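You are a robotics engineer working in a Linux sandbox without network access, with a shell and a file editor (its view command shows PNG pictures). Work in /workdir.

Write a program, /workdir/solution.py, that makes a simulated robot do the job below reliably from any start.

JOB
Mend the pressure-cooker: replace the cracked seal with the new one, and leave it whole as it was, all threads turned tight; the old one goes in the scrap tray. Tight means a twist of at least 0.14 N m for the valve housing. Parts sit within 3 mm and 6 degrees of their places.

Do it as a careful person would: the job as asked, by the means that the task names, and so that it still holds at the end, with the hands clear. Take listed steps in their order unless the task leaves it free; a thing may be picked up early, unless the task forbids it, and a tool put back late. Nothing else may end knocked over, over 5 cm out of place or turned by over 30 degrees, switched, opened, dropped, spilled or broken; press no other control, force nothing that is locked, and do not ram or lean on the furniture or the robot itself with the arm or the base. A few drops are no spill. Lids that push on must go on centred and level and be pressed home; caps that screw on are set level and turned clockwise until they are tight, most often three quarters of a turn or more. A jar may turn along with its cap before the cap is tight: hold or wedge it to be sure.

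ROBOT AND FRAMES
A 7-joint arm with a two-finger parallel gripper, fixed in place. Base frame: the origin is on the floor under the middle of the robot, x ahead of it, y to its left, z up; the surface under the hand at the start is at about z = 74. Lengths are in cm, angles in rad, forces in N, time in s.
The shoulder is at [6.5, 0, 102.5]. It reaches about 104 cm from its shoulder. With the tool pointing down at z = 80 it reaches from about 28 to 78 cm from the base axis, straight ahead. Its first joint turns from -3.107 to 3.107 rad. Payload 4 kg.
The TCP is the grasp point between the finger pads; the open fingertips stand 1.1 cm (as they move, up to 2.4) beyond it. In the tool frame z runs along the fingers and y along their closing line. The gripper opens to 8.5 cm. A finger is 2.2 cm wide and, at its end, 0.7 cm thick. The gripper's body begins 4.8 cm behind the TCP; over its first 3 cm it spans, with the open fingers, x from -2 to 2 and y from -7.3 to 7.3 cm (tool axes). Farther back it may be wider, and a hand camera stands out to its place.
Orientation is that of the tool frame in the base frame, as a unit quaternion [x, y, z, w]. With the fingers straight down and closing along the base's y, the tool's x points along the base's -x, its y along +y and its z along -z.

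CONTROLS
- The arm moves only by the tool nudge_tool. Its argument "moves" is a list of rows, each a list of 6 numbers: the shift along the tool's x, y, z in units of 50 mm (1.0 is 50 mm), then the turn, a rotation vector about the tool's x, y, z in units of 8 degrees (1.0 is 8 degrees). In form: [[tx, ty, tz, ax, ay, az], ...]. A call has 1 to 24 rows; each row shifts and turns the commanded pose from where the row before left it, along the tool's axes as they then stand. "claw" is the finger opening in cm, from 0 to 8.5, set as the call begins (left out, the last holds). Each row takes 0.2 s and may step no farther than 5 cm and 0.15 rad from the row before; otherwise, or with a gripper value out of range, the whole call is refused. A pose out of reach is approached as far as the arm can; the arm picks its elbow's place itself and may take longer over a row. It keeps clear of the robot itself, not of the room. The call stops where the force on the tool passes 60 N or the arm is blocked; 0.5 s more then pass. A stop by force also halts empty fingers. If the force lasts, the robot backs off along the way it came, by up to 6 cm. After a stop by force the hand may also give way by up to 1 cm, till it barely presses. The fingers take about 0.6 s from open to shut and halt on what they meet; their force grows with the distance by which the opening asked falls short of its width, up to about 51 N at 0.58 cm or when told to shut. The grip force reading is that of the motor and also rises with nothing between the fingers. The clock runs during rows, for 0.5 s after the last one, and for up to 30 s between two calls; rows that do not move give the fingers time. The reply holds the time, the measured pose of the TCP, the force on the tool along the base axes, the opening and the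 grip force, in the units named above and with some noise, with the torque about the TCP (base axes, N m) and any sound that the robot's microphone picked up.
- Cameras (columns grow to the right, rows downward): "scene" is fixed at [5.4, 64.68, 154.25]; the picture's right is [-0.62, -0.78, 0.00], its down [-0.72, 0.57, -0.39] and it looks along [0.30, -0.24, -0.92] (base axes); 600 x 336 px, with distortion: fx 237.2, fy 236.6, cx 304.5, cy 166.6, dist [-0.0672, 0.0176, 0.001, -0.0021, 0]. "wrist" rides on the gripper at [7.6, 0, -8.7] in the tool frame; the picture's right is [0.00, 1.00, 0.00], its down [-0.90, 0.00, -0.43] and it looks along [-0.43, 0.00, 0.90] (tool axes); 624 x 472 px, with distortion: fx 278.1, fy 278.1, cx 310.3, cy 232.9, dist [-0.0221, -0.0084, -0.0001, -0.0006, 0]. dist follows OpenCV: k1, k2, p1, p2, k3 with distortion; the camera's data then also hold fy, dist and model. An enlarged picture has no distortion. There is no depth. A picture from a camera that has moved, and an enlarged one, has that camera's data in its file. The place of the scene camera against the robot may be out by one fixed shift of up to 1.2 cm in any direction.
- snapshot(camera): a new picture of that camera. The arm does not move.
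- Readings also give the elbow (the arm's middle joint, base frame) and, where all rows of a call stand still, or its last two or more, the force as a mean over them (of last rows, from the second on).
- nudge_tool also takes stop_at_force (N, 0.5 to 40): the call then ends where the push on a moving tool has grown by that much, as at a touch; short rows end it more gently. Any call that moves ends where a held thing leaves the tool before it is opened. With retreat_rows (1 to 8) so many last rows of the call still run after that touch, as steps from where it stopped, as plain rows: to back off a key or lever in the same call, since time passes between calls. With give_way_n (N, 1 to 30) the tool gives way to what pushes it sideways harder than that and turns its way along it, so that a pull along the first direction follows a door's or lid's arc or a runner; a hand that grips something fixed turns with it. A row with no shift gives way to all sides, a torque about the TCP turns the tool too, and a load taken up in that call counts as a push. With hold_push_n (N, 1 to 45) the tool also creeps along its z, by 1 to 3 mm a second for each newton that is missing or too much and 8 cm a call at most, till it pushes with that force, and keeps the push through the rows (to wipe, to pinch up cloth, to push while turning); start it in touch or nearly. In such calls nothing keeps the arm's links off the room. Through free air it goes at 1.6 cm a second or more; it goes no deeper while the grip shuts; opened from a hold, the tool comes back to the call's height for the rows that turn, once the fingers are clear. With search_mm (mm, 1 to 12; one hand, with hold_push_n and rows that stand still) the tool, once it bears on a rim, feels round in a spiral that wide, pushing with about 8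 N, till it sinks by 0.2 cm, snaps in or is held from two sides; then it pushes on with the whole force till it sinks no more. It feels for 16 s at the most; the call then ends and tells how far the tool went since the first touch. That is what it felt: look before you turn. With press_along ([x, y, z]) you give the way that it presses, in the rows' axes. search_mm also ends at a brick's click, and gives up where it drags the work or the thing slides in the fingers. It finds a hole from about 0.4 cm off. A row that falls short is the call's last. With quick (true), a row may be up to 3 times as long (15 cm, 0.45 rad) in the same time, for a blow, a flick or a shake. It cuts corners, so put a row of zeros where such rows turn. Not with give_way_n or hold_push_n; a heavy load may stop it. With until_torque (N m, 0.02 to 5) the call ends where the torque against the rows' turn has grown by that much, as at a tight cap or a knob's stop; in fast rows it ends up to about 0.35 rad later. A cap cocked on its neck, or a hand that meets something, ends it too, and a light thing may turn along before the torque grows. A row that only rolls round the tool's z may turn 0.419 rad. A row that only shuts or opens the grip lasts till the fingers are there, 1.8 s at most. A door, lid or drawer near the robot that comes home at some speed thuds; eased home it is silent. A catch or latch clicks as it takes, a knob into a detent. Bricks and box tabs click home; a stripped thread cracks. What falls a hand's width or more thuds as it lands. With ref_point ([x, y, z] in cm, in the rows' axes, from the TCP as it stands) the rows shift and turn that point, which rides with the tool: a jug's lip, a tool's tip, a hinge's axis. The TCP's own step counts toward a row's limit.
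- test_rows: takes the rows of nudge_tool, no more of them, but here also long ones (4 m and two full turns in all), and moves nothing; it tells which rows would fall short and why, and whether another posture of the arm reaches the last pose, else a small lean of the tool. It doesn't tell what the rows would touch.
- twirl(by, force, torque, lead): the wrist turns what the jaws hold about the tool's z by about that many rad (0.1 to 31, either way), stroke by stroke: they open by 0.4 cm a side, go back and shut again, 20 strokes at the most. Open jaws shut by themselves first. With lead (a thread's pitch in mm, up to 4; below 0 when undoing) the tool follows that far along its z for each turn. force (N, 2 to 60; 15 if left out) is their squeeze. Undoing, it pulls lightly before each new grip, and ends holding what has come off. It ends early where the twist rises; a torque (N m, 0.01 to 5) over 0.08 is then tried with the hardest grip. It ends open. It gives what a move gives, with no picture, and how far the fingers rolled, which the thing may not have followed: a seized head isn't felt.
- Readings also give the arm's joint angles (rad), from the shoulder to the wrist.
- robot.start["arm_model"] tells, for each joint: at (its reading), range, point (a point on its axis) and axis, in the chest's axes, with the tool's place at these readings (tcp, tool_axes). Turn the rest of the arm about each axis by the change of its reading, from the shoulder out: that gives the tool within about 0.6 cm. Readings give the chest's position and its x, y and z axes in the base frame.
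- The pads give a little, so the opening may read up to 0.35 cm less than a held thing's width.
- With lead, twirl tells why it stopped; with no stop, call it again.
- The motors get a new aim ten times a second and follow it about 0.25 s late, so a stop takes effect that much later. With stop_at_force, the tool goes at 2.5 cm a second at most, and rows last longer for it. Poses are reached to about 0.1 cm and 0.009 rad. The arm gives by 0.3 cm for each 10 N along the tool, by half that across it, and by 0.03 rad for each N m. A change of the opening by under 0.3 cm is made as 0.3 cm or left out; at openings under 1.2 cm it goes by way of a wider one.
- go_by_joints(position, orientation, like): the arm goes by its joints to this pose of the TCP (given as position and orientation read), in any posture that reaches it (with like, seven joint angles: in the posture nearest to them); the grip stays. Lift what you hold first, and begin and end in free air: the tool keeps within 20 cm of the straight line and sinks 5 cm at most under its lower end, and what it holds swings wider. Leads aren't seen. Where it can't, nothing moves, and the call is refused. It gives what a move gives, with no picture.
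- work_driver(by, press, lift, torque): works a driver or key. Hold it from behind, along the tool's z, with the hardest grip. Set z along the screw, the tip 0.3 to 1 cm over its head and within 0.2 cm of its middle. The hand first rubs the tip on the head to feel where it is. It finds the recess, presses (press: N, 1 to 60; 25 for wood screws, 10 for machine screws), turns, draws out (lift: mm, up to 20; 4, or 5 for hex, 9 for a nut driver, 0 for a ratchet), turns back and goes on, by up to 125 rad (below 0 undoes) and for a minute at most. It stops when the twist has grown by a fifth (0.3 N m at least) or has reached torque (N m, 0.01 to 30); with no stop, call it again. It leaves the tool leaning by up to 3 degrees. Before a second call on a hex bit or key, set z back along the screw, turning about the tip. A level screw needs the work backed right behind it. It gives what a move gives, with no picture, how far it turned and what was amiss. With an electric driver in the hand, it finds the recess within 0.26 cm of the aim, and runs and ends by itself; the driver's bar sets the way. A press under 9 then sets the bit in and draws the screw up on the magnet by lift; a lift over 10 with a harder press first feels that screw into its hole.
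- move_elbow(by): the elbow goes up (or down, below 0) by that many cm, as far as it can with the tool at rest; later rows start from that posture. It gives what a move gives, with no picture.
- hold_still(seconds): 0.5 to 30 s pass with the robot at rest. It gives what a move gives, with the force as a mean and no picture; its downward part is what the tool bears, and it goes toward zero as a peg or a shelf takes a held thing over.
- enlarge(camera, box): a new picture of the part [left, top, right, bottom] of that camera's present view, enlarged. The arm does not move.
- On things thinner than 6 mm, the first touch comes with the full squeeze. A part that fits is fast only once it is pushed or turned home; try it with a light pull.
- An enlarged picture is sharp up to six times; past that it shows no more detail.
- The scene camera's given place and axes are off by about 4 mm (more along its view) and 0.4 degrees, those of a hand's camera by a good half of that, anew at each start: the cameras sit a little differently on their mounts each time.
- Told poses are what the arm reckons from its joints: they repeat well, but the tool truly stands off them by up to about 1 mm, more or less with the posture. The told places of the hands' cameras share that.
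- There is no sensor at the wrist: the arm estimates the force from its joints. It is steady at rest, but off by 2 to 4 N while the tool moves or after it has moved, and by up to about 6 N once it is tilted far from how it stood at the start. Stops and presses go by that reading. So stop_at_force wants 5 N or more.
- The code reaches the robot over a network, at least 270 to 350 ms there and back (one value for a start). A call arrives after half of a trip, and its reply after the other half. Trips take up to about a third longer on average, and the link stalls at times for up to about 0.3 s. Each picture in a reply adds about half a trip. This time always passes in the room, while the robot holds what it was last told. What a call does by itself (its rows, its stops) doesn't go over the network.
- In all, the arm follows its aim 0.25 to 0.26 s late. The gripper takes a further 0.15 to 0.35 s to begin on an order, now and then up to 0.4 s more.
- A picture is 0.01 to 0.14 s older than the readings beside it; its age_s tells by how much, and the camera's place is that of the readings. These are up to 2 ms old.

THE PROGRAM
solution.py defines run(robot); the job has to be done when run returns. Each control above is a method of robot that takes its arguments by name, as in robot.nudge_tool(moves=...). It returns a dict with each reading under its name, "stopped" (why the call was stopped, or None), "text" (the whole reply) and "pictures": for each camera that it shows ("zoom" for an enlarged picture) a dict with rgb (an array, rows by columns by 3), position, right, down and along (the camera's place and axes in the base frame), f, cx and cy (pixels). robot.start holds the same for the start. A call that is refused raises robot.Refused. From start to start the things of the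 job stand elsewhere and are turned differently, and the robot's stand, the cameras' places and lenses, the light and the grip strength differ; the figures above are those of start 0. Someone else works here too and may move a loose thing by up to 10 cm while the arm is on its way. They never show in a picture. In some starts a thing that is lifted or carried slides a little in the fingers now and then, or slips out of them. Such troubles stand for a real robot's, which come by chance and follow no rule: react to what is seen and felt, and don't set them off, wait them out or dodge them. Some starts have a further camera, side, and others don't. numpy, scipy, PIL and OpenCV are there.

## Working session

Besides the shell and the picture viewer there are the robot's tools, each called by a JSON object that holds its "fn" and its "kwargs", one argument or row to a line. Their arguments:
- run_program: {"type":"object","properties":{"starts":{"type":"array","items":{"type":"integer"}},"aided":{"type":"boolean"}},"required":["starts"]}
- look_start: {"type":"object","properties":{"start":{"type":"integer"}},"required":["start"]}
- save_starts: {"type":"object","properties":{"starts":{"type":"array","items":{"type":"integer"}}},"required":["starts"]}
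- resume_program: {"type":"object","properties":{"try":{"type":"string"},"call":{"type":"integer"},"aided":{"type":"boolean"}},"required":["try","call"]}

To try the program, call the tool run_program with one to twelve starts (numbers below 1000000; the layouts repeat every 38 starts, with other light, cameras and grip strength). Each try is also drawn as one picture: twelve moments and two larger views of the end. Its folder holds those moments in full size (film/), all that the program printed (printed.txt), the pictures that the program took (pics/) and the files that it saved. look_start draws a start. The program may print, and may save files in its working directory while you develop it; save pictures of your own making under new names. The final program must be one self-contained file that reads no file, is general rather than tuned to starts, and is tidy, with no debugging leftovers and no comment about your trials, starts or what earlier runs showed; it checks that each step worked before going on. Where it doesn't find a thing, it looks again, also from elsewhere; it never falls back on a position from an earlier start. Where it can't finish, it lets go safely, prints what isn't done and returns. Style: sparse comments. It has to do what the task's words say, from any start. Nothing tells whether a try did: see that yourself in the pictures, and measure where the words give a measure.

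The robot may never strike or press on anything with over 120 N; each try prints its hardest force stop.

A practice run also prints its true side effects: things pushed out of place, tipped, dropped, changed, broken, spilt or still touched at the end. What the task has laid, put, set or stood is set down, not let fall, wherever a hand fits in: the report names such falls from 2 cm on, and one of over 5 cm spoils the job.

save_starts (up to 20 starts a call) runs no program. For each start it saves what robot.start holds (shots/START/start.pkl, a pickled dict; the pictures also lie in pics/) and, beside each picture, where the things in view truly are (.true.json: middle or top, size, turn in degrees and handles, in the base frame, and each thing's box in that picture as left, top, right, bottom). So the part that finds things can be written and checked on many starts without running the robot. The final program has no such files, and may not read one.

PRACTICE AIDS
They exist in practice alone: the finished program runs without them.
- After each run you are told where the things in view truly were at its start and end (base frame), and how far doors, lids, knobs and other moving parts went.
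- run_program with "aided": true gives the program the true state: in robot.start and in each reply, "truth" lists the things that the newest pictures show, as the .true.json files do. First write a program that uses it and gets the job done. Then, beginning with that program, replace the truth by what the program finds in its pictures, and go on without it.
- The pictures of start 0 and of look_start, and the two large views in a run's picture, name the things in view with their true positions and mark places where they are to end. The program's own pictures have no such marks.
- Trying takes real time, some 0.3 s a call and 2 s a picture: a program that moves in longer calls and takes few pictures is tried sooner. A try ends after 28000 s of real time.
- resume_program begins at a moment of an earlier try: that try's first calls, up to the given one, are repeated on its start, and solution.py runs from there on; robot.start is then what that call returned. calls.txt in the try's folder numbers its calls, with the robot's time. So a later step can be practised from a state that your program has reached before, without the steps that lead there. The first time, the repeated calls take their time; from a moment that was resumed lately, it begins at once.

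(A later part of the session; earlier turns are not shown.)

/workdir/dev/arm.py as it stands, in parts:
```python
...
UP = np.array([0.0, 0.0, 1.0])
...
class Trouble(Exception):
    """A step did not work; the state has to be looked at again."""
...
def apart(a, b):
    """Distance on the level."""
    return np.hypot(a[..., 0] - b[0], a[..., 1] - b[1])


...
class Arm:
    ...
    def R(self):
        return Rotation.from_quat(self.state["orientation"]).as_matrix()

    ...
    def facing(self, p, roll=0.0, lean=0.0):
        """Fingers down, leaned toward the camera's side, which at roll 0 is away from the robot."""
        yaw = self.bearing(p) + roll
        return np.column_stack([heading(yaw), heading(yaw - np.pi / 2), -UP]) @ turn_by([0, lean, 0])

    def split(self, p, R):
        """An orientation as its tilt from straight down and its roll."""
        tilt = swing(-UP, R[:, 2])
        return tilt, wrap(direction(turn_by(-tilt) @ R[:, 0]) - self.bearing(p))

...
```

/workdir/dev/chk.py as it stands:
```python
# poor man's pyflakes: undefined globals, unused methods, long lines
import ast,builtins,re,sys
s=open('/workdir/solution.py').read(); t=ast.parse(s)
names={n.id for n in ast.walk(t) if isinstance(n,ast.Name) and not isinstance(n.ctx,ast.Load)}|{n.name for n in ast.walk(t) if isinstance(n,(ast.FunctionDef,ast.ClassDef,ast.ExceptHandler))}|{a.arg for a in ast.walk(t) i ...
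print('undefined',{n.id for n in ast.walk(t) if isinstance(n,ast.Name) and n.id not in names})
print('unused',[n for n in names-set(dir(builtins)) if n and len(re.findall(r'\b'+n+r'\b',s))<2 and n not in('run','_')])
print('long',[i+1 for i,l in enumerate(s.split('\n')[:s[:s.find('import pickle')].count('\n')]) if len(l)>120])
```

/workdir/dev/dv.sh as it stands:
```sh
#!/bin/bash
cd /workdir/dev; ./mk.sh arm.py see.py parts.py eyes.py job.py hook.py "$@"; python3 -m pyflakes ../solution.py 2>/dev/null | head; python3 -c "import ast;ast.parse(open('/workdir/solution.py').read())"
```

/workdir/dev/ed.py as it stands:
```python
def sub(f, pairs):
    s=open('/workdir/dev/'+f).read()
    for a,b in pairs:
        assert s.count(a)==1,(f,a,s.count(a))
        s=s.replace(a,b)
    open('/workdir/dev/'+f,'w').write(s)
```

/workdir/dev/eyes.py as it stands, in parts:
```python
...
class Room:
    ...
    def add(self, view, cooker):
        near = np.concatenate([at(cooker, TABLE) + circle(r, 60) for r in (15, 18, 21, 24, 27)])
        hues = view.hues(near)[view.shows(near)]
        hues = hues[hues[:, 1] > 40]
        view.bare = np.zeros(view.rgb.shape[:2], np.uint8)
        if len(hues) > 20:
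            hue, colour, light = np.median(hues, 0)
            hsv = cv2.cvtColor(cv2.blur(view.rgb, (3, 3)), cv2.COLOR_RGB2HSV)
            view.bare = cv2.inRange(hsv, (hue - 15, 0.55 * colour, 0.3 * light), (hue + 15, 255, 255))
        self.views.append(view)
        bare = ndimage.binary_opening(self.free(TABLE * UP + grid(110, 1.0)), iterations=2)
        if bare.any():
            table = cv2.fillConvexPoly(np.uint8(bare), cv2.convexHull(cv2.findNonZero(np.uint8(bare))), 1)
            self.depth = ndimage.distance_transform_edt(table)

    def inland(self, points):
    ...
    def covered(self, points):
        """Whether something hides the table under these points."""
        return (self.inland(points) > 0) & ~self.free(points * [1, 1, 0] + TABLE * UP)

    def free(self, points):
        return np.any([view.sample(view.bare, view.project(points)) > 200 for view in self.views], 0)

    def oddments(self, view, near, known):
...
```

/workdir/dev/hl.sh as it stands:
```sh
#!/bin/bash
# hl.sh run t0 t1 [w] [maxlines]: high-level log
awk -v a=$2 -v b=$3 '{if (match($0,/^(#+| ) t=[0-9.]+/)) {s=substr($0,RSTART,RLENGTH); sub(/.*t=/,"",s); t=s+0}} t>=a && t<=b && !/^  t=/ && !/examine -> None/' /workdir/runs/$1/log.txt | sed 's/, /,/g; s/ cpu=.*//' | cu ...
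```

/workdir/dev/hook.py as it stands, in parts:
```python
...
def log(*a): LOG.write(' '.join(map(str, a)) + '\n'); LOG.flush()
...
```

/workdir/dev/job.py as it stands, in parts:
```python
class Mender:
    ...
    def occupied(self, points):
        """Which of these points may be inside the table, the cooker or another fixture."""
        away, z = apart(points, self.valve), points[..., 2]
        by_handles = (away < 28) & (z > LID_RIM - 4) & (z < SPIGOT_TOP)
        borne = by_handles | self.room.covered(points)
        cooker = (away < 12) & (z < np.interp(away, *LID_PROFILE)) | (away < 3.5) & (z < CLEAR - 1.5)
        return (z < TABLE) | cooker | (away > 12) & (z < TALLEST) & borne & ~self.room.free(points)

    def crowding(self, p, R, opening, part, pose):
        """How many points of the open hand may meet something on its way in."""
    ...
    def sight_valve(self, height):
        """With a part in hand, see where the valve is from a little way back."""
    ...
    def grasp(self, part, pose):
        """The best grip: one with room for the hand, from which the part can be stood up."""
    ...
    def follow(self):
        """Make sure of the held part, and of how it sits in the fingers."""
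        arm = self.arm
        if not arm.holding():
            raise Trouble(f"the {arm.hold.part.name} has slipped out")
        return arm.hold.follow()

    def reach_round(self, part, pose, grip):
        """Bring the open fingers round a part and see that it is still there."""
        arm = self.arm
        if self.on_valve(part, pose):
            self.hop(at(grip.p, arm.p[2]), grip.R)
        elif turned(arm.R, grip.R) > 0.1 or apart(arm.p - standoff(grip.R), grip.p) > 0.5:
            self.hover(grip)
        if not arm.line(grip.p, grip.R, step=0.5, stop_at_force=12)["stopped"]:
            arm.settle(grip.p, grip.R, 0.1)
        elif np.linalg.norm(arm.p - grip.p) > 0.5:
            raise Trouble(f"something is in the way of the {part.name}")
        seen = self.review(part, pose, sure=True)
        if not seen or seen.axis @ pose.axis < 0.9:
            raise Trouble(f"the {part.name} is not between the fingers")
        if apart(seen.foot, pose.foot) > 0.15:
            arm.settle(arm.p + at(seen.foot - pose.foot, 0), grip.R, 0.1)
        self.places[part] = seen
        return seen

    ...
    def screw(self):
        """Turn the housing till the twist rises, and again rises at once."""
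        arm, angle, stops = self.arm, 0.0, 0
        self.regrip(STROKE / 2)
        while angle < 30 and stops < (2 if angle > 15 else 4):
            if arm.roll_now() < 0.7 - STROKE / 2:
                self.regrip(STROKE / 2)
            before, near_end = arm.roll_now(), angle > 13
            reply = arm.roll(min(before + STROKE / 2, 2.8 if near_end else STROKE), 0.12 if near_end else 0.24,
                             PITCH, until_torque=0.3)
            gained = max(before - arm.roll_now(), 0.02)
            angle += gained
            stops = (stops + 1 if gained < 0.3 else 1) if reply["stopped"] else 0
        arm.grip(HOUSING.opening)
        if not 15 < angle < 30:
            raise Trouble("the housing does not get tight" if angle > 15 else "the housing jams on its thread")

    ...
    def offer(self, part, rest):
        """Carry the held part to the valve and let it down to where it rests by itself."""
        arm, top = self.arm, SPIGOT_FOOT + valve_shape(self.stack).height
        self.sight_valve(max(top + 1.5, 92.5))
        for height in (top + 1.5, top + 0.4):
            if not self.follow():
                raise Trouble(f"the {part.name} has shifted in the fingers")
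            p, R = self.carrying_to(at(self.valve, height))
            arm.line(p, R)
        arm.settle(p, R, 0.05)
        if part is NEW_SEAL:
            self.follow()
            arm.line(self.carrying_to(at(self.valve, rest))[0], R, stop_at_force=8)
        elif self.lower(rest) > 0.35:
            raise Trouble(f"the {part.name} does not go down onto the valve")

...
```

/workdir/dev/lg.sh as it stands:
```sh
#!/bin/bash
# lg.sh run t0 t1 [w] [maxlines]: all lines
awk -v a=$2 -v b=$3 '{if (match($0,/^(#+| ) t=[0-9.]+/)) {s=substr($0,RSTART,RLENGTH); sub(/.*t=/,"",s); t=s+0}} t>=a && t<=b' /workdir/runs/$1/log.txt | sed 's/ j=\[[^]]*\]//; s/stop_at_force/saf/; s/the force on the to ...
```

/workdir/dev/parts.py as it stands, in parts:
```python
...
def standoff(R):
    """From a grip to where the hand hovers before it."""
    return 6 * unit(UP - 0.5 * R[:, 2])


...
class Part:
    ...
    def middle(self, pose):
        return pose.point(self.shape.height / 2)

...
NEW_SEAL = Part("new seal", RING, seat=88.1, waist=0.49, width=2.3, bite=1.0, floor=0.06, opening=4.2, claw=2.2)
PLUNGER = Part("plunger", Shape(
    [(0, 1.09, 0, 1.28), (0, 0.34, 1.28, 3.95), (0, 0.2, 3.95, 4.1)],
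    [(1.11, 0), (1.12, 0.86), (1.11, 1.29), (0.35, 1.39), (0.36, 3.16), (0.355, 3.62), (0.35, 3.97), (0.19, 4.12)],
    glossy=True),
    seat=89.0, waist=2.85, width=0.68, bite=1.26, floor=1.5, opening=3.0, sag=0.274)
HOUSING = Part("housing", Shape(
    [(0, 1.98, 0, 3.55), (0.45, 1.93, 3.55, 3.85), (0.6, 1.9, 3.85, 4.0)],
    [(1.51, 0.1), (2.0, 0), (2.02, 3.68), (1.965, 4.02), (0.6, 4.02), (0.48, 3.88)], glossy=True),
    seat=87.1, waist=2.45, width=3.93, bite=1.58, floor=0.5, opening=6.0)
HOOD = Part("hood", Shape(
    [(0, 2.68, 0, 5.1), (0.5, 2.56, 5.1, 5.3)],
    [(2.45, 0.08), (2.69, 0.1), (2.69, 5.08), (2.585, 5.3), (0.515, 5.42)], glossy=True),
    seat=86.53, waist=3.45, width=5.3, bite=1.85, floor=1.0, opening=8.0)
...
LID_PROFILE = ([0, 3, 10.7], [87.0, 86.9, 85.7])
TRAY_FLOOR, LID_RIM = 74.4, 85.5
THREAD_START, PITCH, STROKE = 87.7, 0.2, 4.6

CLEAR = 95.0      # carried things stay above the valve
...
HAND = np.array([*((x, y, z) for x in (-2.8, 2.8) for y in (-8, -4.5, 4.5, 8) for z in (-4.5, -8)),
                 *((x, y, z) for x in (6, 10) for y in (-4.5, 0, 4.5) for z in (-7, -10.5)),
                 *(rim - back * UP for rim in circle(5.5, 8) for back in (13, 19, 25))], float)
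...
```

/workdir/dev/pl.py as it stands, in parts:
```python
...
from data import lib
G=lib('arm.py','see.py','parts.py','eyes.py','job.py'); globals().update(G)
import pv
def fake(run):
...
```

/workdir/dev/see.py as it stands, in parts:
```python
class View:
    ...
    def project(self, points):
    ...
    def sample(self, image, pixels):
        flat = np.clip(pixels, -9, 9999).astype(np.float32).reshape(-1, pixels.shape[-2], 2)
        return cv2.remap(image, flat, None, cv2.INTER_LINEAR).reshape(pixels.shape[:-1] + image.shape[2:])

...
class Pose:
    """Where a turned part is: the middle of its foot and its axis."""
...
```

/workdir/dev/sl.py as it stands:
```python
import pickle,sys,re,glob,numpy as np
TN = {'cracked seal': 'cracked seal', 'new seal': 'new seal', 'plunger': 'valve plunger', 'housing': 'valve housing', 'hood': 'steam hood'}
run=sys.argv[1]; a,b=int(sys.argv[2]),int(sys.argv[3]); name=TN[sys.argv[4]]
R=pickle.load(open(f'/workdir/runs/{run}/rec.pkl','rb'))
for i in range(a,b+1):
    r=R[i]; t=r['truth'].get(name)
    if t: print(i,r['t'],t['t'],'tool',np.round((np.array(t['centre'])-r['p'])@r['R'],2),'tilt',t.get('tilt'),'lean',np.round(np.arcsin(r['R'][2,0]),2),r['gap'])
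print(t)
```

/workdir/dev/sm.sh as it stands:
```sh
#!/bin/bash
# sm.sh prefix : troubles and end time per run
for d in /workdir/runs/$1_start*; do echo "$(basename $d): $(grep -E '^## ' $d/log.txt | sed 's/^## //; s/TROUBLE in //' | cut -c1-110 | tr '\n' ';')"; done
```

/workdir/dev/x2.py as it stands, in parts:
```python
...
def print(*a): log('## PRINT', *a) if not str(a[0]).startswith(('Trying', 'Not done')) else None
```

```bash
cd /workdir/dev; cat > e2.py <<'EOF'
from ed import sub
sub('job.py', [
('''        borne = by_handles | self.room.covered(points)
''', '''        over_tray = (apart(points, self.tray.middle) < 11) & (z > TRAY_RIM + 0.5) if self.tray else False
        borne = by_handles | self.room.covered(points) & np.logical_not(over_tray)
'''),
('''        self.sight_valve(max(top + 1.5, 92.5))
        for height in (top + 1.5, top + 0.4):
            if not self.follow():
                raise Trouble(f"the {part.name} has shifted in the fingers")
            p, R''', '''        self.check_hold()
        self.sight_valve(max(top + 1.5, 92.5))
        for height in (top + 1.5, top + 0.4):
            self.check_hold()
            p, R'''),
('''    def reach_round(self''', '''    def check_hold(self):
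        """A slide can be allowed for only while it is small, or the part lies along the fingers."""
        hold = self.arm.hold
        if not self.follow() or abs(hold.slide) > np.interp(abs(hold.axis[0]), (0.03, 0.15), (1.1, 0.25)):
            raise Trouble(f"the {hold.part.name} has shifted in the fingers")

    def reach_round(self'''),
('stops < (2 if angle > 15 else 4)', 'stops < (2 if angle > THREAD - 1.5 else 4)'),
('''        if not 15 < angle < 30:
            raise Trouble("the housing does not get tight" if angle > 15 else "the housing jams on its thread")''',
'''        if angle >= 30:
            raise Trouble("the housing does not get tight")
        if angle <= THREAD - 1.5:
            raise Trouble("the housing jams on its thread")'''),
])
sub('parts.py', [('''TRAY_FLOOR, LID_RIM = 74.4, 85.5
THREAD_START, PITCH, STROKE = 87.7, 0.2, 4.6
''', '''TRAY_FLOOR, TRAY_RIM, LID_RIM = 74.4, 76.6, 85.5
THREAD_START, PITCH = 87.7, 0.2
THREAD, STROKE = 6 * np.pi, 4.6    # the housing's whole turn, and the wrist's
''')])
EOF
cp job.py job_030.py; python3 e2.py; cat > pl2.py <<'EOF'
from pl import *
import re,glob
for d in sorted(glob.glob('/workdir/runs/030_start*')+glob.glob('/workdir/runs/028_start*')):
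    run=d.split('/')[-1]; m=fake(run)
    L=open(d+'/log.txt').read()
    sp=[eval(x) for x in re.findall(r'free_spot -> (\[.*?\])',L)][:3]
    for part,s in zip((HOOD,HOUSING,PLUNGER),sp): m.places[part]=Pose(s)
    pose=m.places[NEW_SEAL]; g=m.grasp(NEW_SEAL,pose)
    print(run[9:],'%.0f'%apart(pose.foot,m.valve),'%.2f/%.2f c%d'%(m.arm.split(g.p,g.R)[1],np.arcsin(g.R[2,0]),m.crowding(g.p,g.R,g.opening,NEW_SEAL,pose)),end='; ')
EOF
python3 pl2.py
```

```text
12 26 0.00/0.05 c0; 13 26 0.00/0.15 c0; 14 29 -0.80/0.00 c0; 15 33 -0.40/0.00 c0; 16 29 -0.40/0.00 c0; 17 29 0.41/0.65 c0; 19 22 -0.40/0.30 c0; 21 31 0.00/0.00 c0; 27 30 0.00/0.00 c0; 36 37 0.00/0.00 c0; 5 27 0.00/0.10 c0; 7 28 0.00/0.00 c0; 14 29 -0.80/0.00 c0; 16 29 -0.40/0.00 c0; 20 29 0.00/0.35 c0; 22 22 0.00/0.00 c0; 24 18 0.41/0.90 c0; 25 30 0.00/0.15 c0; 26 29 0.00/0.00 c0; 28 21 0.41/0.65 c1; 29 31 0.00/0.00 c0; 30 22 0.00/0.00 c0; 31 21 -1.61/0.35 c0; 33 38 0.00/0.00 c0; 
```

```bash
cd /workdir/dev; cat > pl3.py <<'EOF'
from pl import *
import re,glob
for run,roll in (('028_start17',0),('030_start20',0),('030_start24',-1.2),('030_start28',-1.2)):
    m=fake(run); pose=m.places[NEW_SEAL]; R=m.arm.facing(pose.foot,roll,0); p=pose.foot+2.5*UP
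    way = np.array([np.zeros(3), standoff(R), standoff(R) + 6 * UP])
    pts=(p+HAND@R.T+way[:,None]).reshape(-1,3); o=m.occupied(pts)
    print(run,pose.foot,m.valve,m.tray.middle.round(),o.sum())
    for q in pts[o][:7]: print('   ',q.round(1),'away %.0f'%apart(q,m.valve),'cov',m.room.covered(q[None])[0],end='')
    print()
EOF
python3 pl3.py; python3 pv.py 2 620 028_start17:0 030_start28:0
```

```text
028_start17 [58. 29. 74.] [41.4 52.3  0. ] [67. 34. 74.] 8
    [56.5 37.4 84.5] away 21 cov False    [58.3 34.3 84.5] away 25 cov False    [61.  35.9 83.5] away 26 cov False    [61.  35.9 87. ] away 26 cov False    [64.5 37.8 83.5] away 27 cov True    [64.5 37.8 87. ] away 27 cov True    [56.5 37.4 87. ] away 21 cov False
030_start20 [62.1 38.4 74. ] [39.1 55.9  0. ] [69. 49. 74.] 2
    [61.9 43.7 84.5] away 26 cov False    [64.5 45.5 83.5] away 27 cov True
030_start24 [49.3 37.8 74. ] [34.7 48.9  0. ] [60. 40. 74.] 7
    [55.5 43.6 84.5] away 21 cov True    [53.9 40.5 84.5] away 21 cov False    [56.7 39.  83.5] away 24 cov True    [56.7 39.  87. ] away 24 cov True    [44.4 40.4 89.5] away 13 cov True    [55.5 43.6 87. ] away 21 cov True    [53.9 40.5 87. ] away 21 cov False
030_start28 [48.8 36.7 74. ] [35.3 52.5  0. ] [64. 35. 74.] 5
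    [53.4 39.3 84.5] away 22 cov False    [56.2 37.8 83.5] away 26 cov False    [56.2 37.8 87. ] away 26 cov False    [55.  42.4 87. ] away 22 cov False    [53.4 39.3 87. ] away 22 cov False
```

View /workdir/dev/m.png

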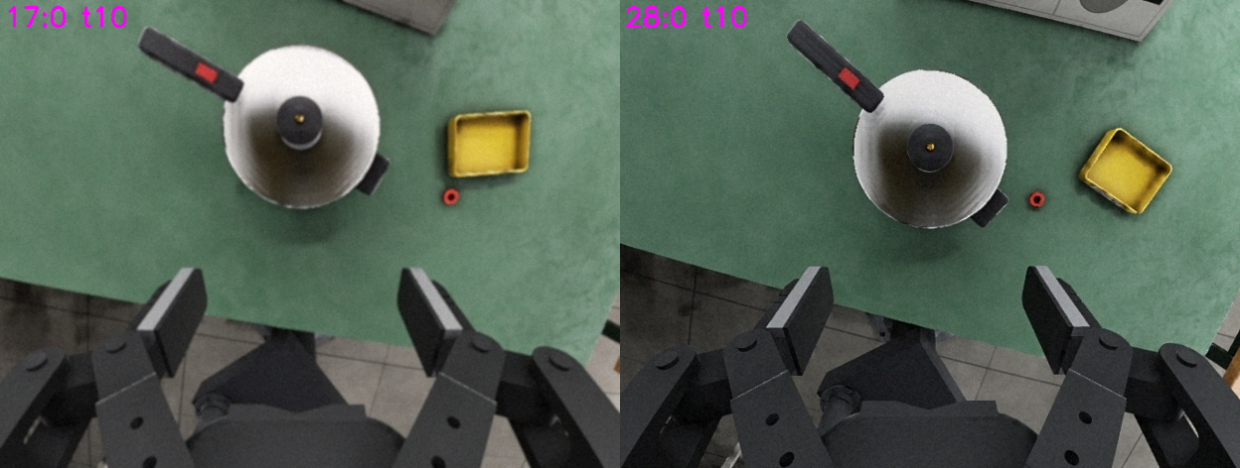

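```bash
cd /workdir/dev; cat > e3.py <<'EOF'
from ed import sub
sub('job.py', [
('''        over_tray = (apart(points, self.tray.middle) < 11) & (z > TRAY_RIM + 0.5) if self.tray else False
        borne = by_handles | self.room.covered(points) & np.logical_not(over_tray)
''', '''        borne = by_handles | self.room.covered(points)
''')])
sub('eyes.py', [
('''        view.bare = np.zeros(view.rgb.shape[:2], np.uint8)
        if len(hues) > 20:
            hue, colour, light = np.median(hues, 0)
            hsv = cv2.cvtColor(cv2.blur(view.rgb, (3, 3)), cv2.COLOR_RGB2HSV)
            view.bare = cv2.inRange(hsv, (hue - 15, 0.55 * colour, 0.3 * light), (hue + 15, 255, 255))
''', '''        hsv = cv2.cvtColor(cv2.blur(view.rgb, (3, 3)), cv2.COLOR_RGB2HSV)
        view.bare = np.zeros(hsv.shape[:2], np.uint8)
        if len(hues) > 20:
            hue, colour, light = np.median(hues, 0)
            view.bare = cv2.inRange(hsv, (hue - 15, 0.55 * colour, 0.3 * light), (hue + 15, 255, 255))
        tray = cv2.dilate(cv2.inRange(hsv, (16, 100, 35), (36, 255, 255)), np.ones((5, 5)))
        view.low = view.bare | tray
'''),
('''        return np.any([view.sample(view.bare, view.project(points)) > 200 for view in self.views], 0)
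''', '''        free, high = False, points[..., 2] > TRAY_RIM + 0.5
        for view in self.views:
            pixels = view.project(points)
            free = free | (np.where(high, view.sample(view.low, pixels), view.sample(view.bare, pixels)) > 200)
        return free
''')])
EOF
python3 e3.py; python3 pl2.py; python3 - <<'EOF'
from pl import *
ims=[]
for run in ('028_start17','030_start28'):
    m=fake(run)
    for v in m.room.views[:2]:
        im=v.rgb.copy(); im[v.low>0]=im[v.low>0]//2+np.uint8([0,0,120]); ims.append(cv2.resize(im,(560,int(560*im.shape[0]/im.shape[1]))))
cv2.imwrite('m.png',np.vstack([np.hstack([ims[0],ims[2]]),np.hstack([ims[1][:300],ims[3][:300]])])[:,:,::-1])
EOF
```

```text
12 26 0.00/0.00 c0; 13 26 0.00/0.00 c0; 14 29 0.00/0.00 c0; 15 33 -0.40/0.00 c0; 16 29 -0.40/0.00 c0; 17 29 -0.80/0.00 c0; 19 22 -0.40/0.30 c0; 21 31 0.00/0.00 c0; 27 30 0.00/0.00 c0; 36 37 0.00/0.00 c0; 5 27 0.00/0.10 c0; 7 28 0.00/0.00 c0; 14 29 0.00/0.00 c0; 16 29 -0.40/0.00 c0; 20 29 0.00/0.00 c0; 22 22 0.00/0.00 c0; 24 18 -0.80/0.00 c0; 25 30 0.00/-0.05 c0; 26 29 0.00/0.00 c0; 28 21 -0.40/-0.15 c0; 29 31 0.00/0.00 c0; 30 22 0.00/0.00 c0; 31 21 -0.40/0.00 c0; 33 38 0.00/0.00 c0; 
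```

View /workdir/dev/m.png

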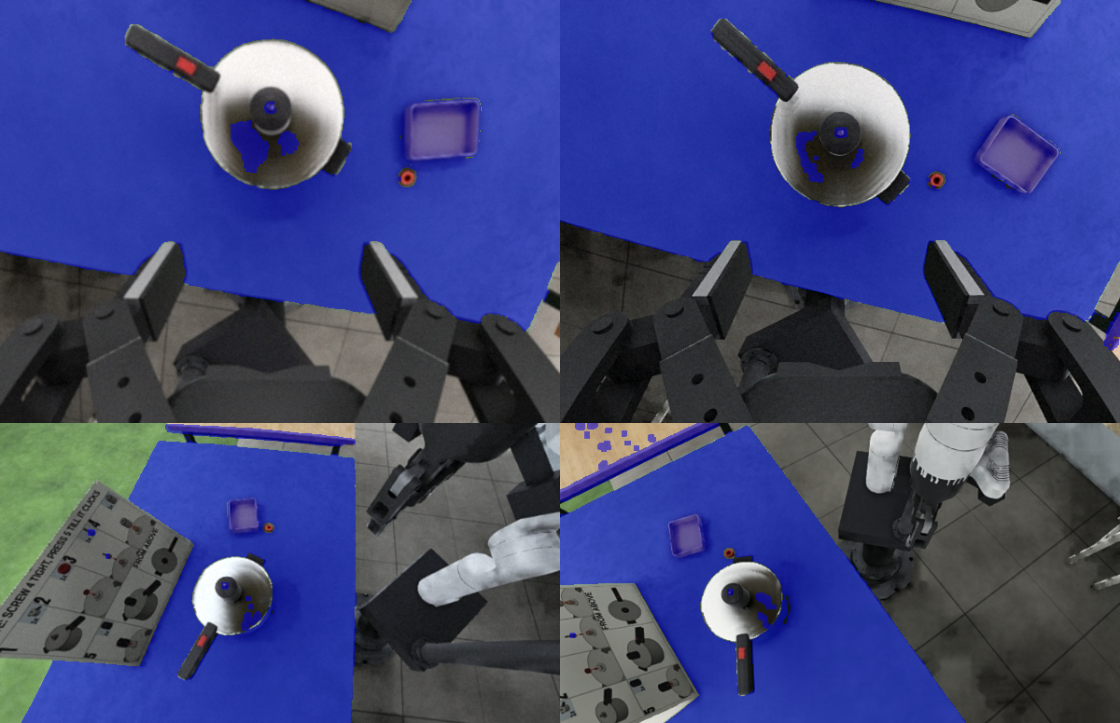

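```bash
cd /workdir/dev; python3 - <<'EOF'
from ed import sub
sub('eyes.py', [('(16, 100, 35), (36, 255, 255)', '(16, 100, 55), (36, 255, 255)')])
EOF
./dv.sh; python3 chk.py; python3 pl2.py | cut -c1-300; python3 pl.py 6 030_start24 030_start26 | cut -c1-250
```

```text
undefined set()
unused []
long []
12 26 0.00/0.00 c0; 13 26 0.00/0.00 c0; 14 29 0.00/0.00 c0; 15 33 -0.40/0.00 c0; 16 29 -0.40/0.00 c0; 17 29 -0.80/0.00 c0; 19 22 -0.40/0.30 c0; 21 31 0.00/0.00 c0; 27 30 0.00/0.00 c0; 36 37 0.00/0.00 c0; 5 27 0.00/0.10 c0; 7 28 0.00/0.00 c0; 14 29 0.00/0.00 c0; 16 29 -0.40/0.00 c0; 20 29 0.00/0.00 c
24 o18/63:s-0.2 u16/50:s-0.1C1,s1.0 u17/67:s0.0,s1.1 o17/74:e0.3C12,s1.1 u15/45:s0.3,s-0.5 u19/45:s-0.6C3
26 o22/39:s-0.2C2 u20/43:s-0.5C2 u17/46:s0.3,s-0.6 o21/41:s0.2 u17/43:s1.1C4 u20/49:s-0.6
```

{"fn": "run_program", "kwargs": {
  "starts": [38,39,40,41,42,44,46,47,48,72,73,75],
  "aided": true
}}

```text
start 38: the program ran to its end; ended at 578 s after 334 calls; force stops 0; side effects: none; picture: runs/031_start38/film.png
truly, at the start (base frame, cm): pressure cooker middle [25.6, 52.1, 81.7], turned 109.0 degrees; new seal middle [51.8, 37.3, 74.4], turned 127.0 degrees; valve plunger middle [27.3, 47.4, 91.1], turned 109.0 degrees; steam hood middle [27.3, 47.4, 89.2], turned 109.0 degrees; cooker scrap top [61.9, 42.1, 74.4], turned -57.0 degrees
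truly, at the end (base frame, cm): pressure cooker middle [25.6, 52.0, 81.7], turned 109.0 degrees; steam hood middle [27.2, 47.3, 89.2], turned 109.0 degrees; cracked seal middle [61.9, 42.3, 74.8], turned 78.0 degrees; cooker scrap top [61.9, 42.2, 74.4], turned -57.0 degrees; scrap tray middle [61.9, 42.2, 75.3], turned -57.0 degrees; leaflet middle [66.4, 68.2, 87.3], turned -35.0 degrees

start 39: the program ran to its end; ended at 633 s after 350 calls; force stops 0; side effects: none; picture: runs/031_start39/film.png
truly, at the start (base frame, cm): pressure cooker middle [43.0, 59.3, 81.7], turned 131.0 degrees; new seal middle [41.0, 37.0, 74.4], turned -92.0 degrees; valve plunger middle [46.3, 55.5, 91.1], turned 131.0 degrees; steam hood middle [46.3, 55.5, 89.2], turned 131.0 degrees; cooker scrap top [62.4, 32.3, 74.4], turned -61.0 degrees
truly, at the end (base frame, cm): pressure cooker middle [43.8, 59.8, 81.7], turned 119.0 degrees; new seal middle [46.1, 55.5, 88.6], turned -97.0 degrees; valve plunger middle [46.2, 55.5, 91.1], turned 119.0 degrees; steam hood middle [46.2, 55.5, 89.2], turned 132.0 degrees; cracked seal middle [62.4, 32.3, 74.8], turned 104.0 degrees; cooker scrap top [62.6, 32.4, 74.4], turned -61.0 degrees; scrap tray middle [62.6, 32.4, 75.3], turned -61.0 degrees

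start 40: the program ran to its end; ended at 626 s after 367 calls; force stops 0; side effects: none; picture: runs/031_start40/film.png
truly, at the start (base frame, cm): pressure cooker middle [31.7, -64.6, 81.7], turned -30.0 degrees; new seal middle [4.5, -57.8, 74.4], turned 94.0 degrees; valve plunger middle [27.4, -62.1, 91.1], turned -30.0 degrees; steam hood middle [27.4, -62.1, 89.2], turned -30.0 degrees; cooker scrap top [-1.4, -80.8, 74.4], turned -152.0 degrees
truly, at the end (base frame, cm): pressure cooker middle [31.7, -64.6, 81.7], turned -30.0 degrees; valve plunger middle [27.5, -62.1, 91.1], turned -32.0 degrees; steam hood middle [27.4, -62.1, 89.2], turned -27.0 degrees; cracked seal middle [-1.5, -80.8, 74.8], turned -57.0 degrees; cooker scrap top [-1.4, -80.8, 74.4], turned -152.0 degrees; scrap tray middle [-1.4, -80.8, 75.3], turned -152.0 degrees; leaflet middle [19.0, -104.4, 87.3], turned -169.0 degrees

start 41: the program ran to its end; ended at 611 s after 340 calls; force stops 0; side effects: none; picture: runs/031_start41/film.png
truly, at the start (base frame, cm): pressure cooker middle [30.3, 63.1, 81.7], turned 116.0 degrees; new seal middle [54.9, 29.3, 74.4], turned 6.0 degrees; valve plunger middle [32.5, 58.6, 91.1], turned 116.0 degrees; steam hood middle [32.5, 58.6, 89.2], turned 116.0 degrees; cooker scrap top [59.0, 40.4, 74.4], turned -34.0 degrees
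truly, at the end (base frame, cm): pressure cooker middle [30.3, 63.1, 81.7], turned 116.0 degrees; valve plunger middle [32.5, 58.7, 91.1], turned 117.0 degrees; steam hood middle [32.5, 58.6, 89.2], turned 117.0 degrees; cracked seal middle [58.9, 40.4, 74.8], turned 87.0 degrees; cooker scrap top [59.0, 40.4, 74.4], turned -34.0 degrees; scrap tray middle [59.0, 40.4, 75.3], turned -34.0 degrees; leaflet middle [68.8, 73.8, 87.3], turned -32.0 degrees

start 42: the program ran to its end; ended at 247 s after 165 calls; force stops 0; side effects: cooker hood is still touched; picture: runs/031_start42/film.png
truly, at the start (base frame, cm): pressure cooker middle [24.3, 66.1, 81.7], turned 134.0 degrees; new seal middle [35.9, 39.2, 74.4], turned -43.0 degrees; valve plunger middle [27.8, 62.5, 91.1], turned 134.0 degrees; steam hood middle [27.8, 62.5, 89.2], turned 134.0 degrees; cooker scrap top [54.8, 48.8, 74.4], turned 70.0 degrees
truly, at the end (base frame, cm): pressure cooker middle [24.3, 66.0, 81.7], turned 134.0 degrees; new seal middle [35.9, 39.2, 74.4], turned -43.0 degrees; valve housing middle [27.8, 62.5, 89.1], turned 134.0 degrees; steam hood middle [47.8, 17.2, 76.7], turned 58.0 degrees; cooker scrap top [54.8, 48.8, 74.4], turned 70.0 degrees; scrap tray middle [54.8, 48.8, 75.3], turned 70.0 degrees
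Trying again: the hood met something above the table.
Trying again: the hood met something above the table.
Trying again: the hood met something above the table.
Trying again: the hood met something above the table.
Trying again: the hood met something above the table.
Trying again: the hood met something above the table.
Trying again: the hood met something above the table.
Stopped: the hood met something above the table.
Trying again: the hood met something above the table.
Trying again: the hood met something above the table.
Trying again: the hood met something above the table.
Stopped: the hood met something above the table.
Not done: the cracked seal is not in the scrap tray.
Not done: the new seal has not been fitted.
Not done: the hood has not been fitted.

start 44: the program ran to its end; ended at 659 s after 370 calls; force stops 0; side effects: none; picture: runs/031_start44/film.png
truly, at the start (base frame, cm): pressure cooker middle [20.5, 61.5, 81.7], turned 102.0 degrees; new seal middle [55.4, 36.1, 74.4], turned -88.0 degrees; valve plunger middle [21.5, 56.6, 91.1], turned 102.0 degrees; steam hood middle [21.5, 56.6, 89.2], turned 102.0 degrees; cooker scrap top [60.1, 49.0, 74.4], turned 178.0 degrees
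truly, at the end (base frame, cm): pressure cooker middle [20.4, 61.3, 81.7], turned 102.0 degrees; valve plunger middle [21.4, 56.5, 91.1], turned 106.0 degrees; steam hood middle [21.4, 56.4, 89.2], turned 101.0 degrees; cracked seal middle [60.3, 49.1, 74.8], turned 69.0 degrees; cooker scrap top [60.2, 49.0, 74.4], turned 178.0 degrees; scrap tray middle [60.2, 49.0, 75.3], turned 178.0 degrees; leaflet middle [47.6, 81.8, 87.3], turned -47.0 degrees
Trying again: the new seal has slipped out.

start 46: the program ran to its end; ended at 627 s after 340 calls; force stops 0; side effects: none; picture: runs/031_start46/film.png
truly, at the start (base frame, cm): pressure cooker middle [33.3, 61.2, 81.7], turned 75.0 degrees; new seal middle [52.6, 40.2, 74.4], turned 38.0 degrees; valve plunger middle [32.0, 56.4, 91.1], turned 75.0 degrees; steam hood middle [32.0, 56.4, 89.2], turned 75.0 degrees; cooker scrap top [72.6, 54.2, 74.4], turned -34.0 degrees
truly, at the end (base frame, cm): pressure cooker middle [33.3, 61.2, 81.7], turned 75.0 degrees; steam hood middle [32.0, 56.3, 89.2], turned 74.0 degrees; cracked seal middle [72.7, 54.5, 74.8], turned 48.0 degrees; cooker scrap top [72.7, 54.2, 74.4], turned -34.0 degrees; scrap tray middle [72.7, 54.2, 75.3], turned -34.0 degrees; leaflet middle [75.9, 81.1, 87.3], turned -52.0 degrees

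start 47: the program ran to its end; ended at 2137 s after 1224 calls; force stops 0; side effects: none; picture: runs/031_start47/film.png
truly, at the start (base frame, cm): pressure cooker middle [18.7, 61.1, 81.7], turned 138.0 degrees; new seal middle [35.2, 38.6, 74.4], turned 169.0 degrees; valve plunger middle [22.4, 57.7, 91.1], turned 138.0 degrees; steam hood middle [22.4, 57.7, 89.2], turned 138.0 degrees; cooker scrap top [54.0, 51.6, 74.4], turned -74.0 degrees
truly, at the end (base frame, cm): pressure cooker middle [23.7, 52.6, 81.7], turned -73.0 degrees; valve plunger middle [22.2, 57.4, 91.1], turned -72.0 degrees; valve housing middle [22.2, 57.4, 89.1], turned 151.0 degrees; steam hood middle [24.4, 36.8, 76.6], turned 127.0 degrees; cracked seal middle [54.0, 51.6, 74.8], turned -98.0 degrees; cooker scrap top [54.0, 51.6, 74.4], turned -74.0 degrees; scrap tray middle [54.0, 51.6, 75.3], turned -74.0 degrees
Trying again: the housing has slipped out.
Trying again: the arm met something.
Trying again: the hood is not to be seen.
Trying again: the hood is not to be seen.
Trying again: the hood is not to be seen.
Trying again: the hood is not to be seen.
Trying again: the hood is not to be seen.
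Trying again: the hood is not to be seen.
Trying again: the hood is not to be seen.
Stopped: the hood is not to be seen.
Not done: the hood has not been fitted.

start 48: the program ran to its end; ended at 589 s after 336 calls; force stops 0; side effects: none; picture: runs/031_start48/film.png
truly, at the start (base frame, cm): pressure cooker middle [47.9, -45.8, 81.7], turned -10.0 degrees; new seal middle [24.1, -59.4, 74.4], turned 22.0 degrees; valve plunger middle [43.0, -45.0, 91.1], turned -10.0 degrees; steam hood middle [43.0, -45.0, 89.2], turned -10.0 degrees; cooker scrap top [27.6, -72.6, 74.4], turned -135.0 degrees
truly, at the end (base frame, cm): pressure cooker middle [47.8, -45.7, 81.7], turned -10.0 degrees; new seal middle [42.9, -44.8, 88.6], turned 46.0 degrees; steam hood middle [42.9, -44.8, 89.2], turned -10.0 degrees; cracked seal middle [27.8, -72.8, 74.8], turned -35.0 degrees; cooker scrap top [27.6, -72.6, 74.4], turned -135.0 degrees; scrap tray middle [27.6, -72.6, 75.3], turned -135.0 degrees

start 72: the program ran to its end; ended at 606 s after 360 calls; force stops 0; side effects: none; picture: runs/031_start72/film.png
truly, at the start (base frame, cm): pressure cooker middle [44.5, -45.2, 81.7], turned 39.0 degrees; new seal middle [15.7, -67.5, 74.4], turned 121.0 degrees; valve plunger middle [40.6, -48.3, 91.1], turned 39.0 degrees; steam hood middle [40.6, -48.3, 89.2], turned 39.0 degrees; cooker scrap top [25.1, -63.9, 74.4], turned 137.0 degrees
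truly, at the end (base frame, cm): pressure cooker middle [44.5, -45.0, 81.7], turned 38.0 degrees; valve plunger middle [40.6, -48.1, 91.1], turned 45.0 degrees; steam hood middle [40.5, -48.1, 89.2], turned 48.0 degrees; cracked seal middle [25.2, -63.9, 74.8], turned 21.0 degrees; cooker scrap top [25.1, -63.9, 74.4], turned 137.0 degrees; scrap tray middle [25.1, -63.9, 75.3], turned 137.0 degrees; leaflet middle [58.5, -68.8, 87.3], turned -138.0 degrees
Trying again: the plunger has slipped out.

start 73: the program ran to its end; ended at 610 s after 351 calls; force stops 0; side effects: none; picture: runs/031_start73/film.png
truly, at the start (base frame, cm): pressure cooker middle [38.8, 59.0, 81.7], turned 113.0 degrees; new seal middle [54.6, 27.1, 74.4], turned -167.0 degrees; valve plunger middle [40.7, 54.4, 91.1], turned 113.0 degrees; steam hood middle [40.7, 54.4, 89.2], turned 113.0 degrees; cooker scrap top [62.9, 37.3, 74.4], turned -48.0 degrees
truly, at the end (base frame, cm): pressure cooker middle [38.8, 59.0, 81.7], turned 113.0 degrees; new seal middle [40.7, 54.3, 88.6], turned -138.0 degrees; valve plunger middle [40.7, 54.4, 91.1], turned 113.0 degrees; steam hood middle [40.7, 54.4, 89.2], turned 112.0 degrees; cracked seal middle [62.9, 37.3, 74.8], turned 88.0 degrees; cooker scrap top [63.0, 37.3, 74.4], turned -48.0 degrees; scrap tray middle [63.0, 37.3, 75.3], turned -48.0 degrees; leaflet middle [78.2, 64.2, 87.3], turned -37.0 degrees

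start 75: the program ran to its end; ended at 606 s after 341 calls; force stops 0; side effects: none; picture: runs/031_start75/film.png
truly, at the start (base frame, cm): pressure cooker middle [69.6, 12.8, 81.7], turned 76.0 degrees; new seal middle [70.4, -14.1, 74.4], turned 72.0 degrees; steam hood middle [68.4, 8.0, 89.2], turned 76.0 degrees; cooker scrap top [66.1, -27.6, 74.4], turned 15.0 degrees
truly, at the end (base frame, cm): pressure cooker middle [70.0, 13.0, 81.7], turned 71.0 degrees; new seal middle [68.3, 8.3, 88.6], turned 85.0 degrees; valve plunger middle [68.4, 8.3, 91.1], turned 72.0 degrees; steam hood middle [68.4, 8.2, 89.2], turned 76.0 degrees; cracked seal middle [66.1, -27.5, 74.8], turned 45.0 degrees; cooker scrap top [66.2, -27.6, 74.4], turned 15.0 degrees; scrap tray middle [66.2, -27.6, 75.3], turned 15.0 degrees
```

```bash
cd /workdir/dev; ./hl.sh 031_start42 45 100 150 30; python3 sl.py 031_start42 8 18 hood | cut -c1-120
```

```text
#   survey -> [<<run_path>.View object at 0x7f8b8ef73bd,True] 
   fit pic5 n=21 span=2.2 Pose([36.06,38.81,73.93] tilt 13 s=1.05) d=[0.09,-0.34,-0.07]
#   examine -> Pose([36.06,38.81,73.93] tilt 13 s=1.05) err=[0.14,-0.29,-0.03] ttilt=0
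   fit pic6 n=21 span=1.2 Pose([35.93,39.03,74.16] tilt 6 s=0.96) d=[-0.11,0.12,0.16]
#   examine -> Pose([35.93,39.03,74.16] tilt 6 s=0.96) err=[0.06,-0.13,0.21] ttilt=0
#   search -> Pose([35.93,39.03,74.16] tilt 6 s=0.96) 
# t=51.1 clear_away hood
# t=51.1 find hood
   fit pic7 n=1 span=1.5 Pose([27.93,62.51,87.0] tilt 0 s=0.88) d=[-0.02,-0.01,0.0]
#   examine_seated -> Pose([27.93,62.51,86.53] tilt 0 s=0.00) err=[0.13,0.01,-0.02] ttilt=0
#   find -> Pose([27.93,62.51,86.53] tilt 0 s=0.00) 
# t=56.8 take hood Pose([27.93,62.51,86.53] tilt 0 s=0.00)
#   grasp ->  [27.91,62.47,90.14] roll=0.00 lean=0.30 w=5.3 ready=1
   fit pic8 n=1 span=0.6 Pose([27.93,62.48,87.0] tilt 0 s=0.78) d=[0.0,-0.04,0.0]
#   examine_seated -> Pose([27.93,62.48,86.53] tilt 0 s=0.00) err=[0.13,-0.02,-0.02] ttilt=0
#   follow -> True slide=0.00 foot=[-1.15,0.0,3.51] axis=[0.3,-0.0,-0.96]
#   pull -> True 
#   follow -> True slide=0.00 foot=[-1.15,0.0,3.51] axis=[0.3,-0.0,-0.96]
#   free_spot -> [24.93,41.48,74.0] 
# t=73.2 put_down [24.93,41.48,74.0]
#   follow -> True slide=0.27 foot=[-1.15,0.0,3.51] axis=[0.3,-0.0,-0.96]
# t=81.0 lower 74.00
#   follow -> True slide=0.27 foot=[-1.15,0.0,3.51] axis=[0.3,-0.0,-0.96]
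#   follow -> True slide=0.27 foot=[-1.15,0.0,3.51] axis=[0.3,-0.0,-0.96]
#   lower -> 2.65 
## t=84.2 TROUBLE in put_down: the hood met something above the table
# t=84.2 back_off
# t=89.2 clear_away hood
#   free_spot -> [25.93,33.48,74.0] 
# t=89.2 put_down [25.93,33.48,74.0]
8 62.3 62.3 tool [-0.4  -0.03  0.86] tilt 0 lean 0.3 8.05
9 65.0 65.0 tool [-0.43 -0.07  0.94] tilt 0 lean 0.3 5.36
10 71.2 71.2 tool [-0.38 -0.09  1.  ] tilt 0 lean 0.3 5.36
11 73.2 73.2 tool [-0.42 -0.06  1.02] tilt 0 lean 0.3 5.36
12 79.2 79.2 tool [-1.48 -0.    3.65] tilt 0 lean 0.3 5.31
13 82.3 82.3 tool [-1.52  0.02  3.64] tilt 0 lean 0.29 5.31
14 84.2 84.2 tool [-1.53  0.02  3.64] tilt 0 lean 0.29 5.31
15 92.8 92.8 tool [-1.53 -0.01  3.75] tilt 0 lean 0.3 5.31
16 95.9 95.9 tool [-1.57  0.    3.62] tilt 0 lean 0.3 5.31
17 97.7 97.7 tool [-1.55 -0.02  3.63] tilt 0 lean 0.3 5.31
18 106.9 106.9 tool [-1.72  0.11  3.51] tilt 5 lean 0.3 5.29
{'name': 'steam hood', 'centre': [45.4, 34.0, 77.1], 'size': [5.4, 5.2, 5.3], 'yaw': 95.0, 'tilt': 5, 'foot_top_z': [74.
```

```bash
cd /workdir/dev; ./sm.sh 031 | grep start47 | cut -c1-300; grep -E "^# t=.* (take|put_down|search|screw|unscrew|offer|confirm|fit_next)" ../runs/031_start47/log.txt | cut -c3-70 | sed 's/, /,/g' | head -48 | tr '\n' ';'
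```

```text
031_start47: t=189.9 take: the housing has slipped out;t=571.1 find: the arm met something;t=782.3 search: the hood is not to be seen;t=991.5 search: the hood is not to be seen;t=1177.2 search: the hood is not to be seen;t=1390.3 search: the hood is not to be seen;t=1661.1 search: the hood is not to
t=36.4 search new seal;t=56.3 take hood Pose([22.42,57.75,86.53] tilt 0 s=0.00);t=74.7 put_down [24.42,36.77,74.0];t=98.8 take housing Pose([22.32,57.59,87.1] tilt 0 s=0.00);t=103.0 unscrew 87.10;t=203.2 take housing Pose([22.45,58.06,88.17] tilt 5 s=0.62);t=210.7 unscrew 88.19;t=231.7 put_down [46.26,35.5,74.0];t=262.2 take plunger Pose([22.21,57.42,89.0] tilt 0 s=0.00);t=275.9 put_down [34.21,27.4,74.0];t=301.2 take cracked seal Pose([22.23,57.44,88.1] tilt 0 s=0.00);t=322.2 put_down [54.04,51.58,74.4] [0.00,0.50];t=336.1 fit_next;t=350.3 take new seal Pose([35.2,38.56,74.0] tilt 0 s=1.09);t=359.2 offer new seal 89.35;t=387.4 confirm new seal;t=390.9 fit_next;t=403.1 take plunger Pose([34.2,27.42,74.0] tilt 0 s=0.85);t=410.9 offer plunger 89.00;t=428.4 confirm plunger;t=431.0 fit_next;t=443.5 take housing Pose([46.09,35.4,74.0] tilt 0 s=0.76);t=452.0 offer housing 87.70;t=470.2 screw;t=553.2 confirm housing;t=561.7 fit_next;t=575.5 fit_next;t=585.4 search hood [];t=639.4 search hood [[24.25,36.66,76.65]];t=786.0 fit_next;t=796.2 search hood [];t=849.7 search hood [[24.38,36.64,76.65]];t=995.9 fit_next;t=1006.2 search hood [];t=1031.1 search hood [[24.25,36.66,76.65]];t=1180.7 fit_next;t=1191.2 search hood [];t=1244.6 search hood [[24.24,36.67,76.65]];t=1394.0 fit_next;t=1404.3 search hood [];t=1429.9 search hood [[24.25,36.66,76.65]];t=1536.3 search hood [[24.25,36.66,76.65],[57.3,48.56,77.08]];t=1664.6 fit_next;t=1706.7 search hood [[55.99,51.5,77.08]];t=1849.1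 fit_next;t=1858.5 search hood [];t=1989.1 fit_next;t=1998.4 search hood [];
```

```bash
cd /workdir/dev; ./lg.sh 031_start47 468 562 | grep -vE "^#  *(examine|fit)" | sed 's/, /,/g; s/stopped in row/S/; s/until_torque/ut/' | cut -c1-125 | head -50
```

```text
  t=470.2 nudge23 {'saf': 6} p=[22.24,57.35,90.74] F=[-0.4,0.4,-0.5] Tz=-0.02 gap=3.84 g=45.7 S 22: F
#   follow -> True slide=-0.03 foot=[-0.01,0.0,3.04] axis=[-0.0,-0.0,-1.0]
#   lower -> 0.03 
# t=470.2 screw
  t=472.1 nudge1 {'claw': 5.2} p=[22.16,57.48,90.74] F=[-1.1,0.6,-0.8] Tz=0.03 gap=5.15 g=0.1  
  t=475.0 nudge10  p=[22.2,57.42,90.71] F=[-0.4,1.4,-0.8] Tz=-0.11 gap=5.15 g=0.0  
  t=476.0 nudge1  p=[22.19,57.33,90.4] F=[-1.5,1.8,-0.6] Tz=-0.04 gap=5.15 g=0.1  
  t=478.0 nudge1 {'claw': 0.0} p=[22.15,57.38,90.46] F=[-0.7,2.0,-0.5] Tz=-0.06 gap=4.0 g=44.8  
  t=483.6 nudge21 {'ut': 0.3} p=[22.32,57.36,90.31] F=[2.7,-0.9,2.0] Tz=-0.08 gap=4.0 g=45.4  
#   gained 4.60 
  t=485.0 nudge1 {'claw': 5.2} p=[22.15,57.38,90.29] F=[-0.8,0.0,-2.7] Tz=0.14 gap=5.21 g=0.1  
  t=490.0 nudge20  p=[22.19,57.37,90.21] F=[-1.0,-0.1,-1.2] Tz=0.02 gap=5.21 g=0.1  
  t=491.0 nudge1  p=[22.15,57.39,90.34] F=[-0.1,0.5,-1.5] Tz=-0.07 gap=5.21 g=0.1  
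  t=493.1 nudge1 {'claw': 0.0} p=[22.14,57.4,90.34] F=[-0.3,0.4,-1.4] Tz=-0.07 gap=3.97 g=45.1  
  t=499.2 nudge21 {'ut': 0.3} p=[22.3,57.36,90.21] F=[3.1,-0.9,-2.2] Tz=-0.04 gap=3.91 g=45.2  
#   gained 4.59 
  t=500.6 nudge1 {'claw': 5.2} p=[22.12,57.41,90.22] F=[-0.9,1.5,-2.2] Tz=-0.09 gap=5.24 g=0.1  
  t=505.6 nudge20  p=[22.16,57.43,90.28] F=[0.1,1.6,0.4] Tz=0.07 gap=5.24 g=0.0  
  t=506.6 nudge1  p=[22.14,57.33,90.26] F=[-0.2,-0.6,0.4] Tz=-0.04 gap=5.24 g=0.0  
  t=507.6 nudge1  p=[22.14,57.37,90.35] F=[0.3,0.3,-1.1] Tz=-0.1 gap=5.24 g=0.2  
  t=509.7 nudge1 {'claw': 0.0} p=[22.18,57.39,90.38] F=[0.2,-0.4,-1.6] Tz=-0.1 gap=3.88 g=45.2  
  t=517.8 nudge21 {'ut': 0.3} p=[22.28,57.38,90.25] F=[2.1,1.2,-1.7] Tz=-0.1 gap=3.88 g=45.7  
#   gained 4.61 
  t=519.2 nudge1 {'claw': 5.2} p=[22.17,57.41,90.25] F=[-0.2,-0.4,0.8] Tz=0.07 gap=5.21 g=0.0  
  t=524.2 nudge20  p=[22.2,57.41,90.27] F=[0.3,1.5,-0.7] Tz=-0.05 gap=5.21 g=0.2  
  t=525.2 nudge1  p=[22.17,57.42,90.32] F=[-1.0,1.3,-1.7] Tz=0.0 gap=5.21 g=0.0  
  t=527.1 nudge1 {'claw': 0.0} p=[22.15,57.38,90.36] F=[-1.0,3.7,-2.0] Tz=-0.03 gap=3.97 g=45.8  
  t=532.8 nudge24 {'ut': 0.3} p=[22.35,57.54,90.3] F=[1.1,5.1,-1.8] Tz=0.05 gap=3.97 g=45.7  
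  t=533.8 nudge1 {'ut': 0.3} p=[22.36,57.53,90.29] F=[2.0,3.1,-0.4] Tz=-0.03 gap=3.97 g=46.3  
#   gained 2.80 
  t=537.8 nudge16 {'ut': 0.3} p=[22.33,57.31,90.24] F=[2.8,-1.1,-0.5] Tz=0.08 gap=3.97 g=45.1  
#   gained 1.80 
  t=539.2 nudge1 {'claw': 5.2} p=[22.17,57.33,90.12] F=[-0.8,1.5,0.6] Tz=0.09 gap=5.24 g=0.0  
  t=544.2 nudge20  p=[22.21,57.32,90.13] F=[0.5,0.4,-1.3] Tz=0.03 gap=5.24 g=0.1  
  t=545.3 nudge1  p=[22.17,57.46,90.52] F=[0.1,-0.9,-0.2] Tz=-0.07 gap=5.24 g=0.1  
  t=546.3 nudge1  p=[22.18,57.34,90.35] F=[-0.7,1.0,-0.2] Tz=0.02 gap=5.24 g=0.0  
  t=548.5 nudge1 {'claw': 0.0} p=[22.16,57.38,90.38] F=[-0.5,1.0,-0.4] Tz=-0.01 gap=4.0 g=45.6  
  t=550.6 nudge24 {'ut': 0.3} p=[22.11,57.42,90.38] F=[-1.6,1.4,-0.6] Tz=-0.21 gap=4.0 g=45.6 S 5: the torque grew by the amo
#   gained 0.51 *
  t=551.8 nudge24 {'ut': 0.3} p=[22.15,57.43,90.37] F=[-0.3,-1.1,-0.5] Tz=-0.19 gap=3.97 g=44.9 S 2: the torque grew by the a
#   gained 0.04 *
  t=553.2 nudge1 {'claw': 6.0} p=[22.1,57.45,90.39] F=[-0.2,0.4,-1.6] Tz=0.11 gap=6.08 g=0.2  
# t=553.2 confirm housing
  t=554.8 nudge4  p=[22.04,57.46,96.49] F=[-1.2,-0.5,-1.7] Tz=-0.1 gap=6.08 g=0.0  
  t=555.8 nudge1  p=[22.09,57.45,97.45] F=[0.3,0.8,-0.8] Tz=-0.11 gap=6.08 g=0.1  
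  t=559.6 nudge15 {'claw': 6.0} p=[22.19,57.37,97.46] F=[-2.6,0.8,0.2] Tz=0.07 gap=6.08 g=0.1  
  t=560.7 nudge1 {'claw': 6.0} p=[22.21,57.37,96.48] F=[-0.3,1.0,-2.1] Tz=0.04 gap=6.08 g=0.2  
  t=561.7 nudge1  p=[22.19,57.36,96.5] F=[-0.2,1.1,-1.9] Tz=0.03 gap=6.08 g=0.0  
   fit pic77 n=1 span=1.5 Pose([22.18,57.36,87.0] tilt 0 s=0.65) d=[-0.0,-0.01,0.0]
```

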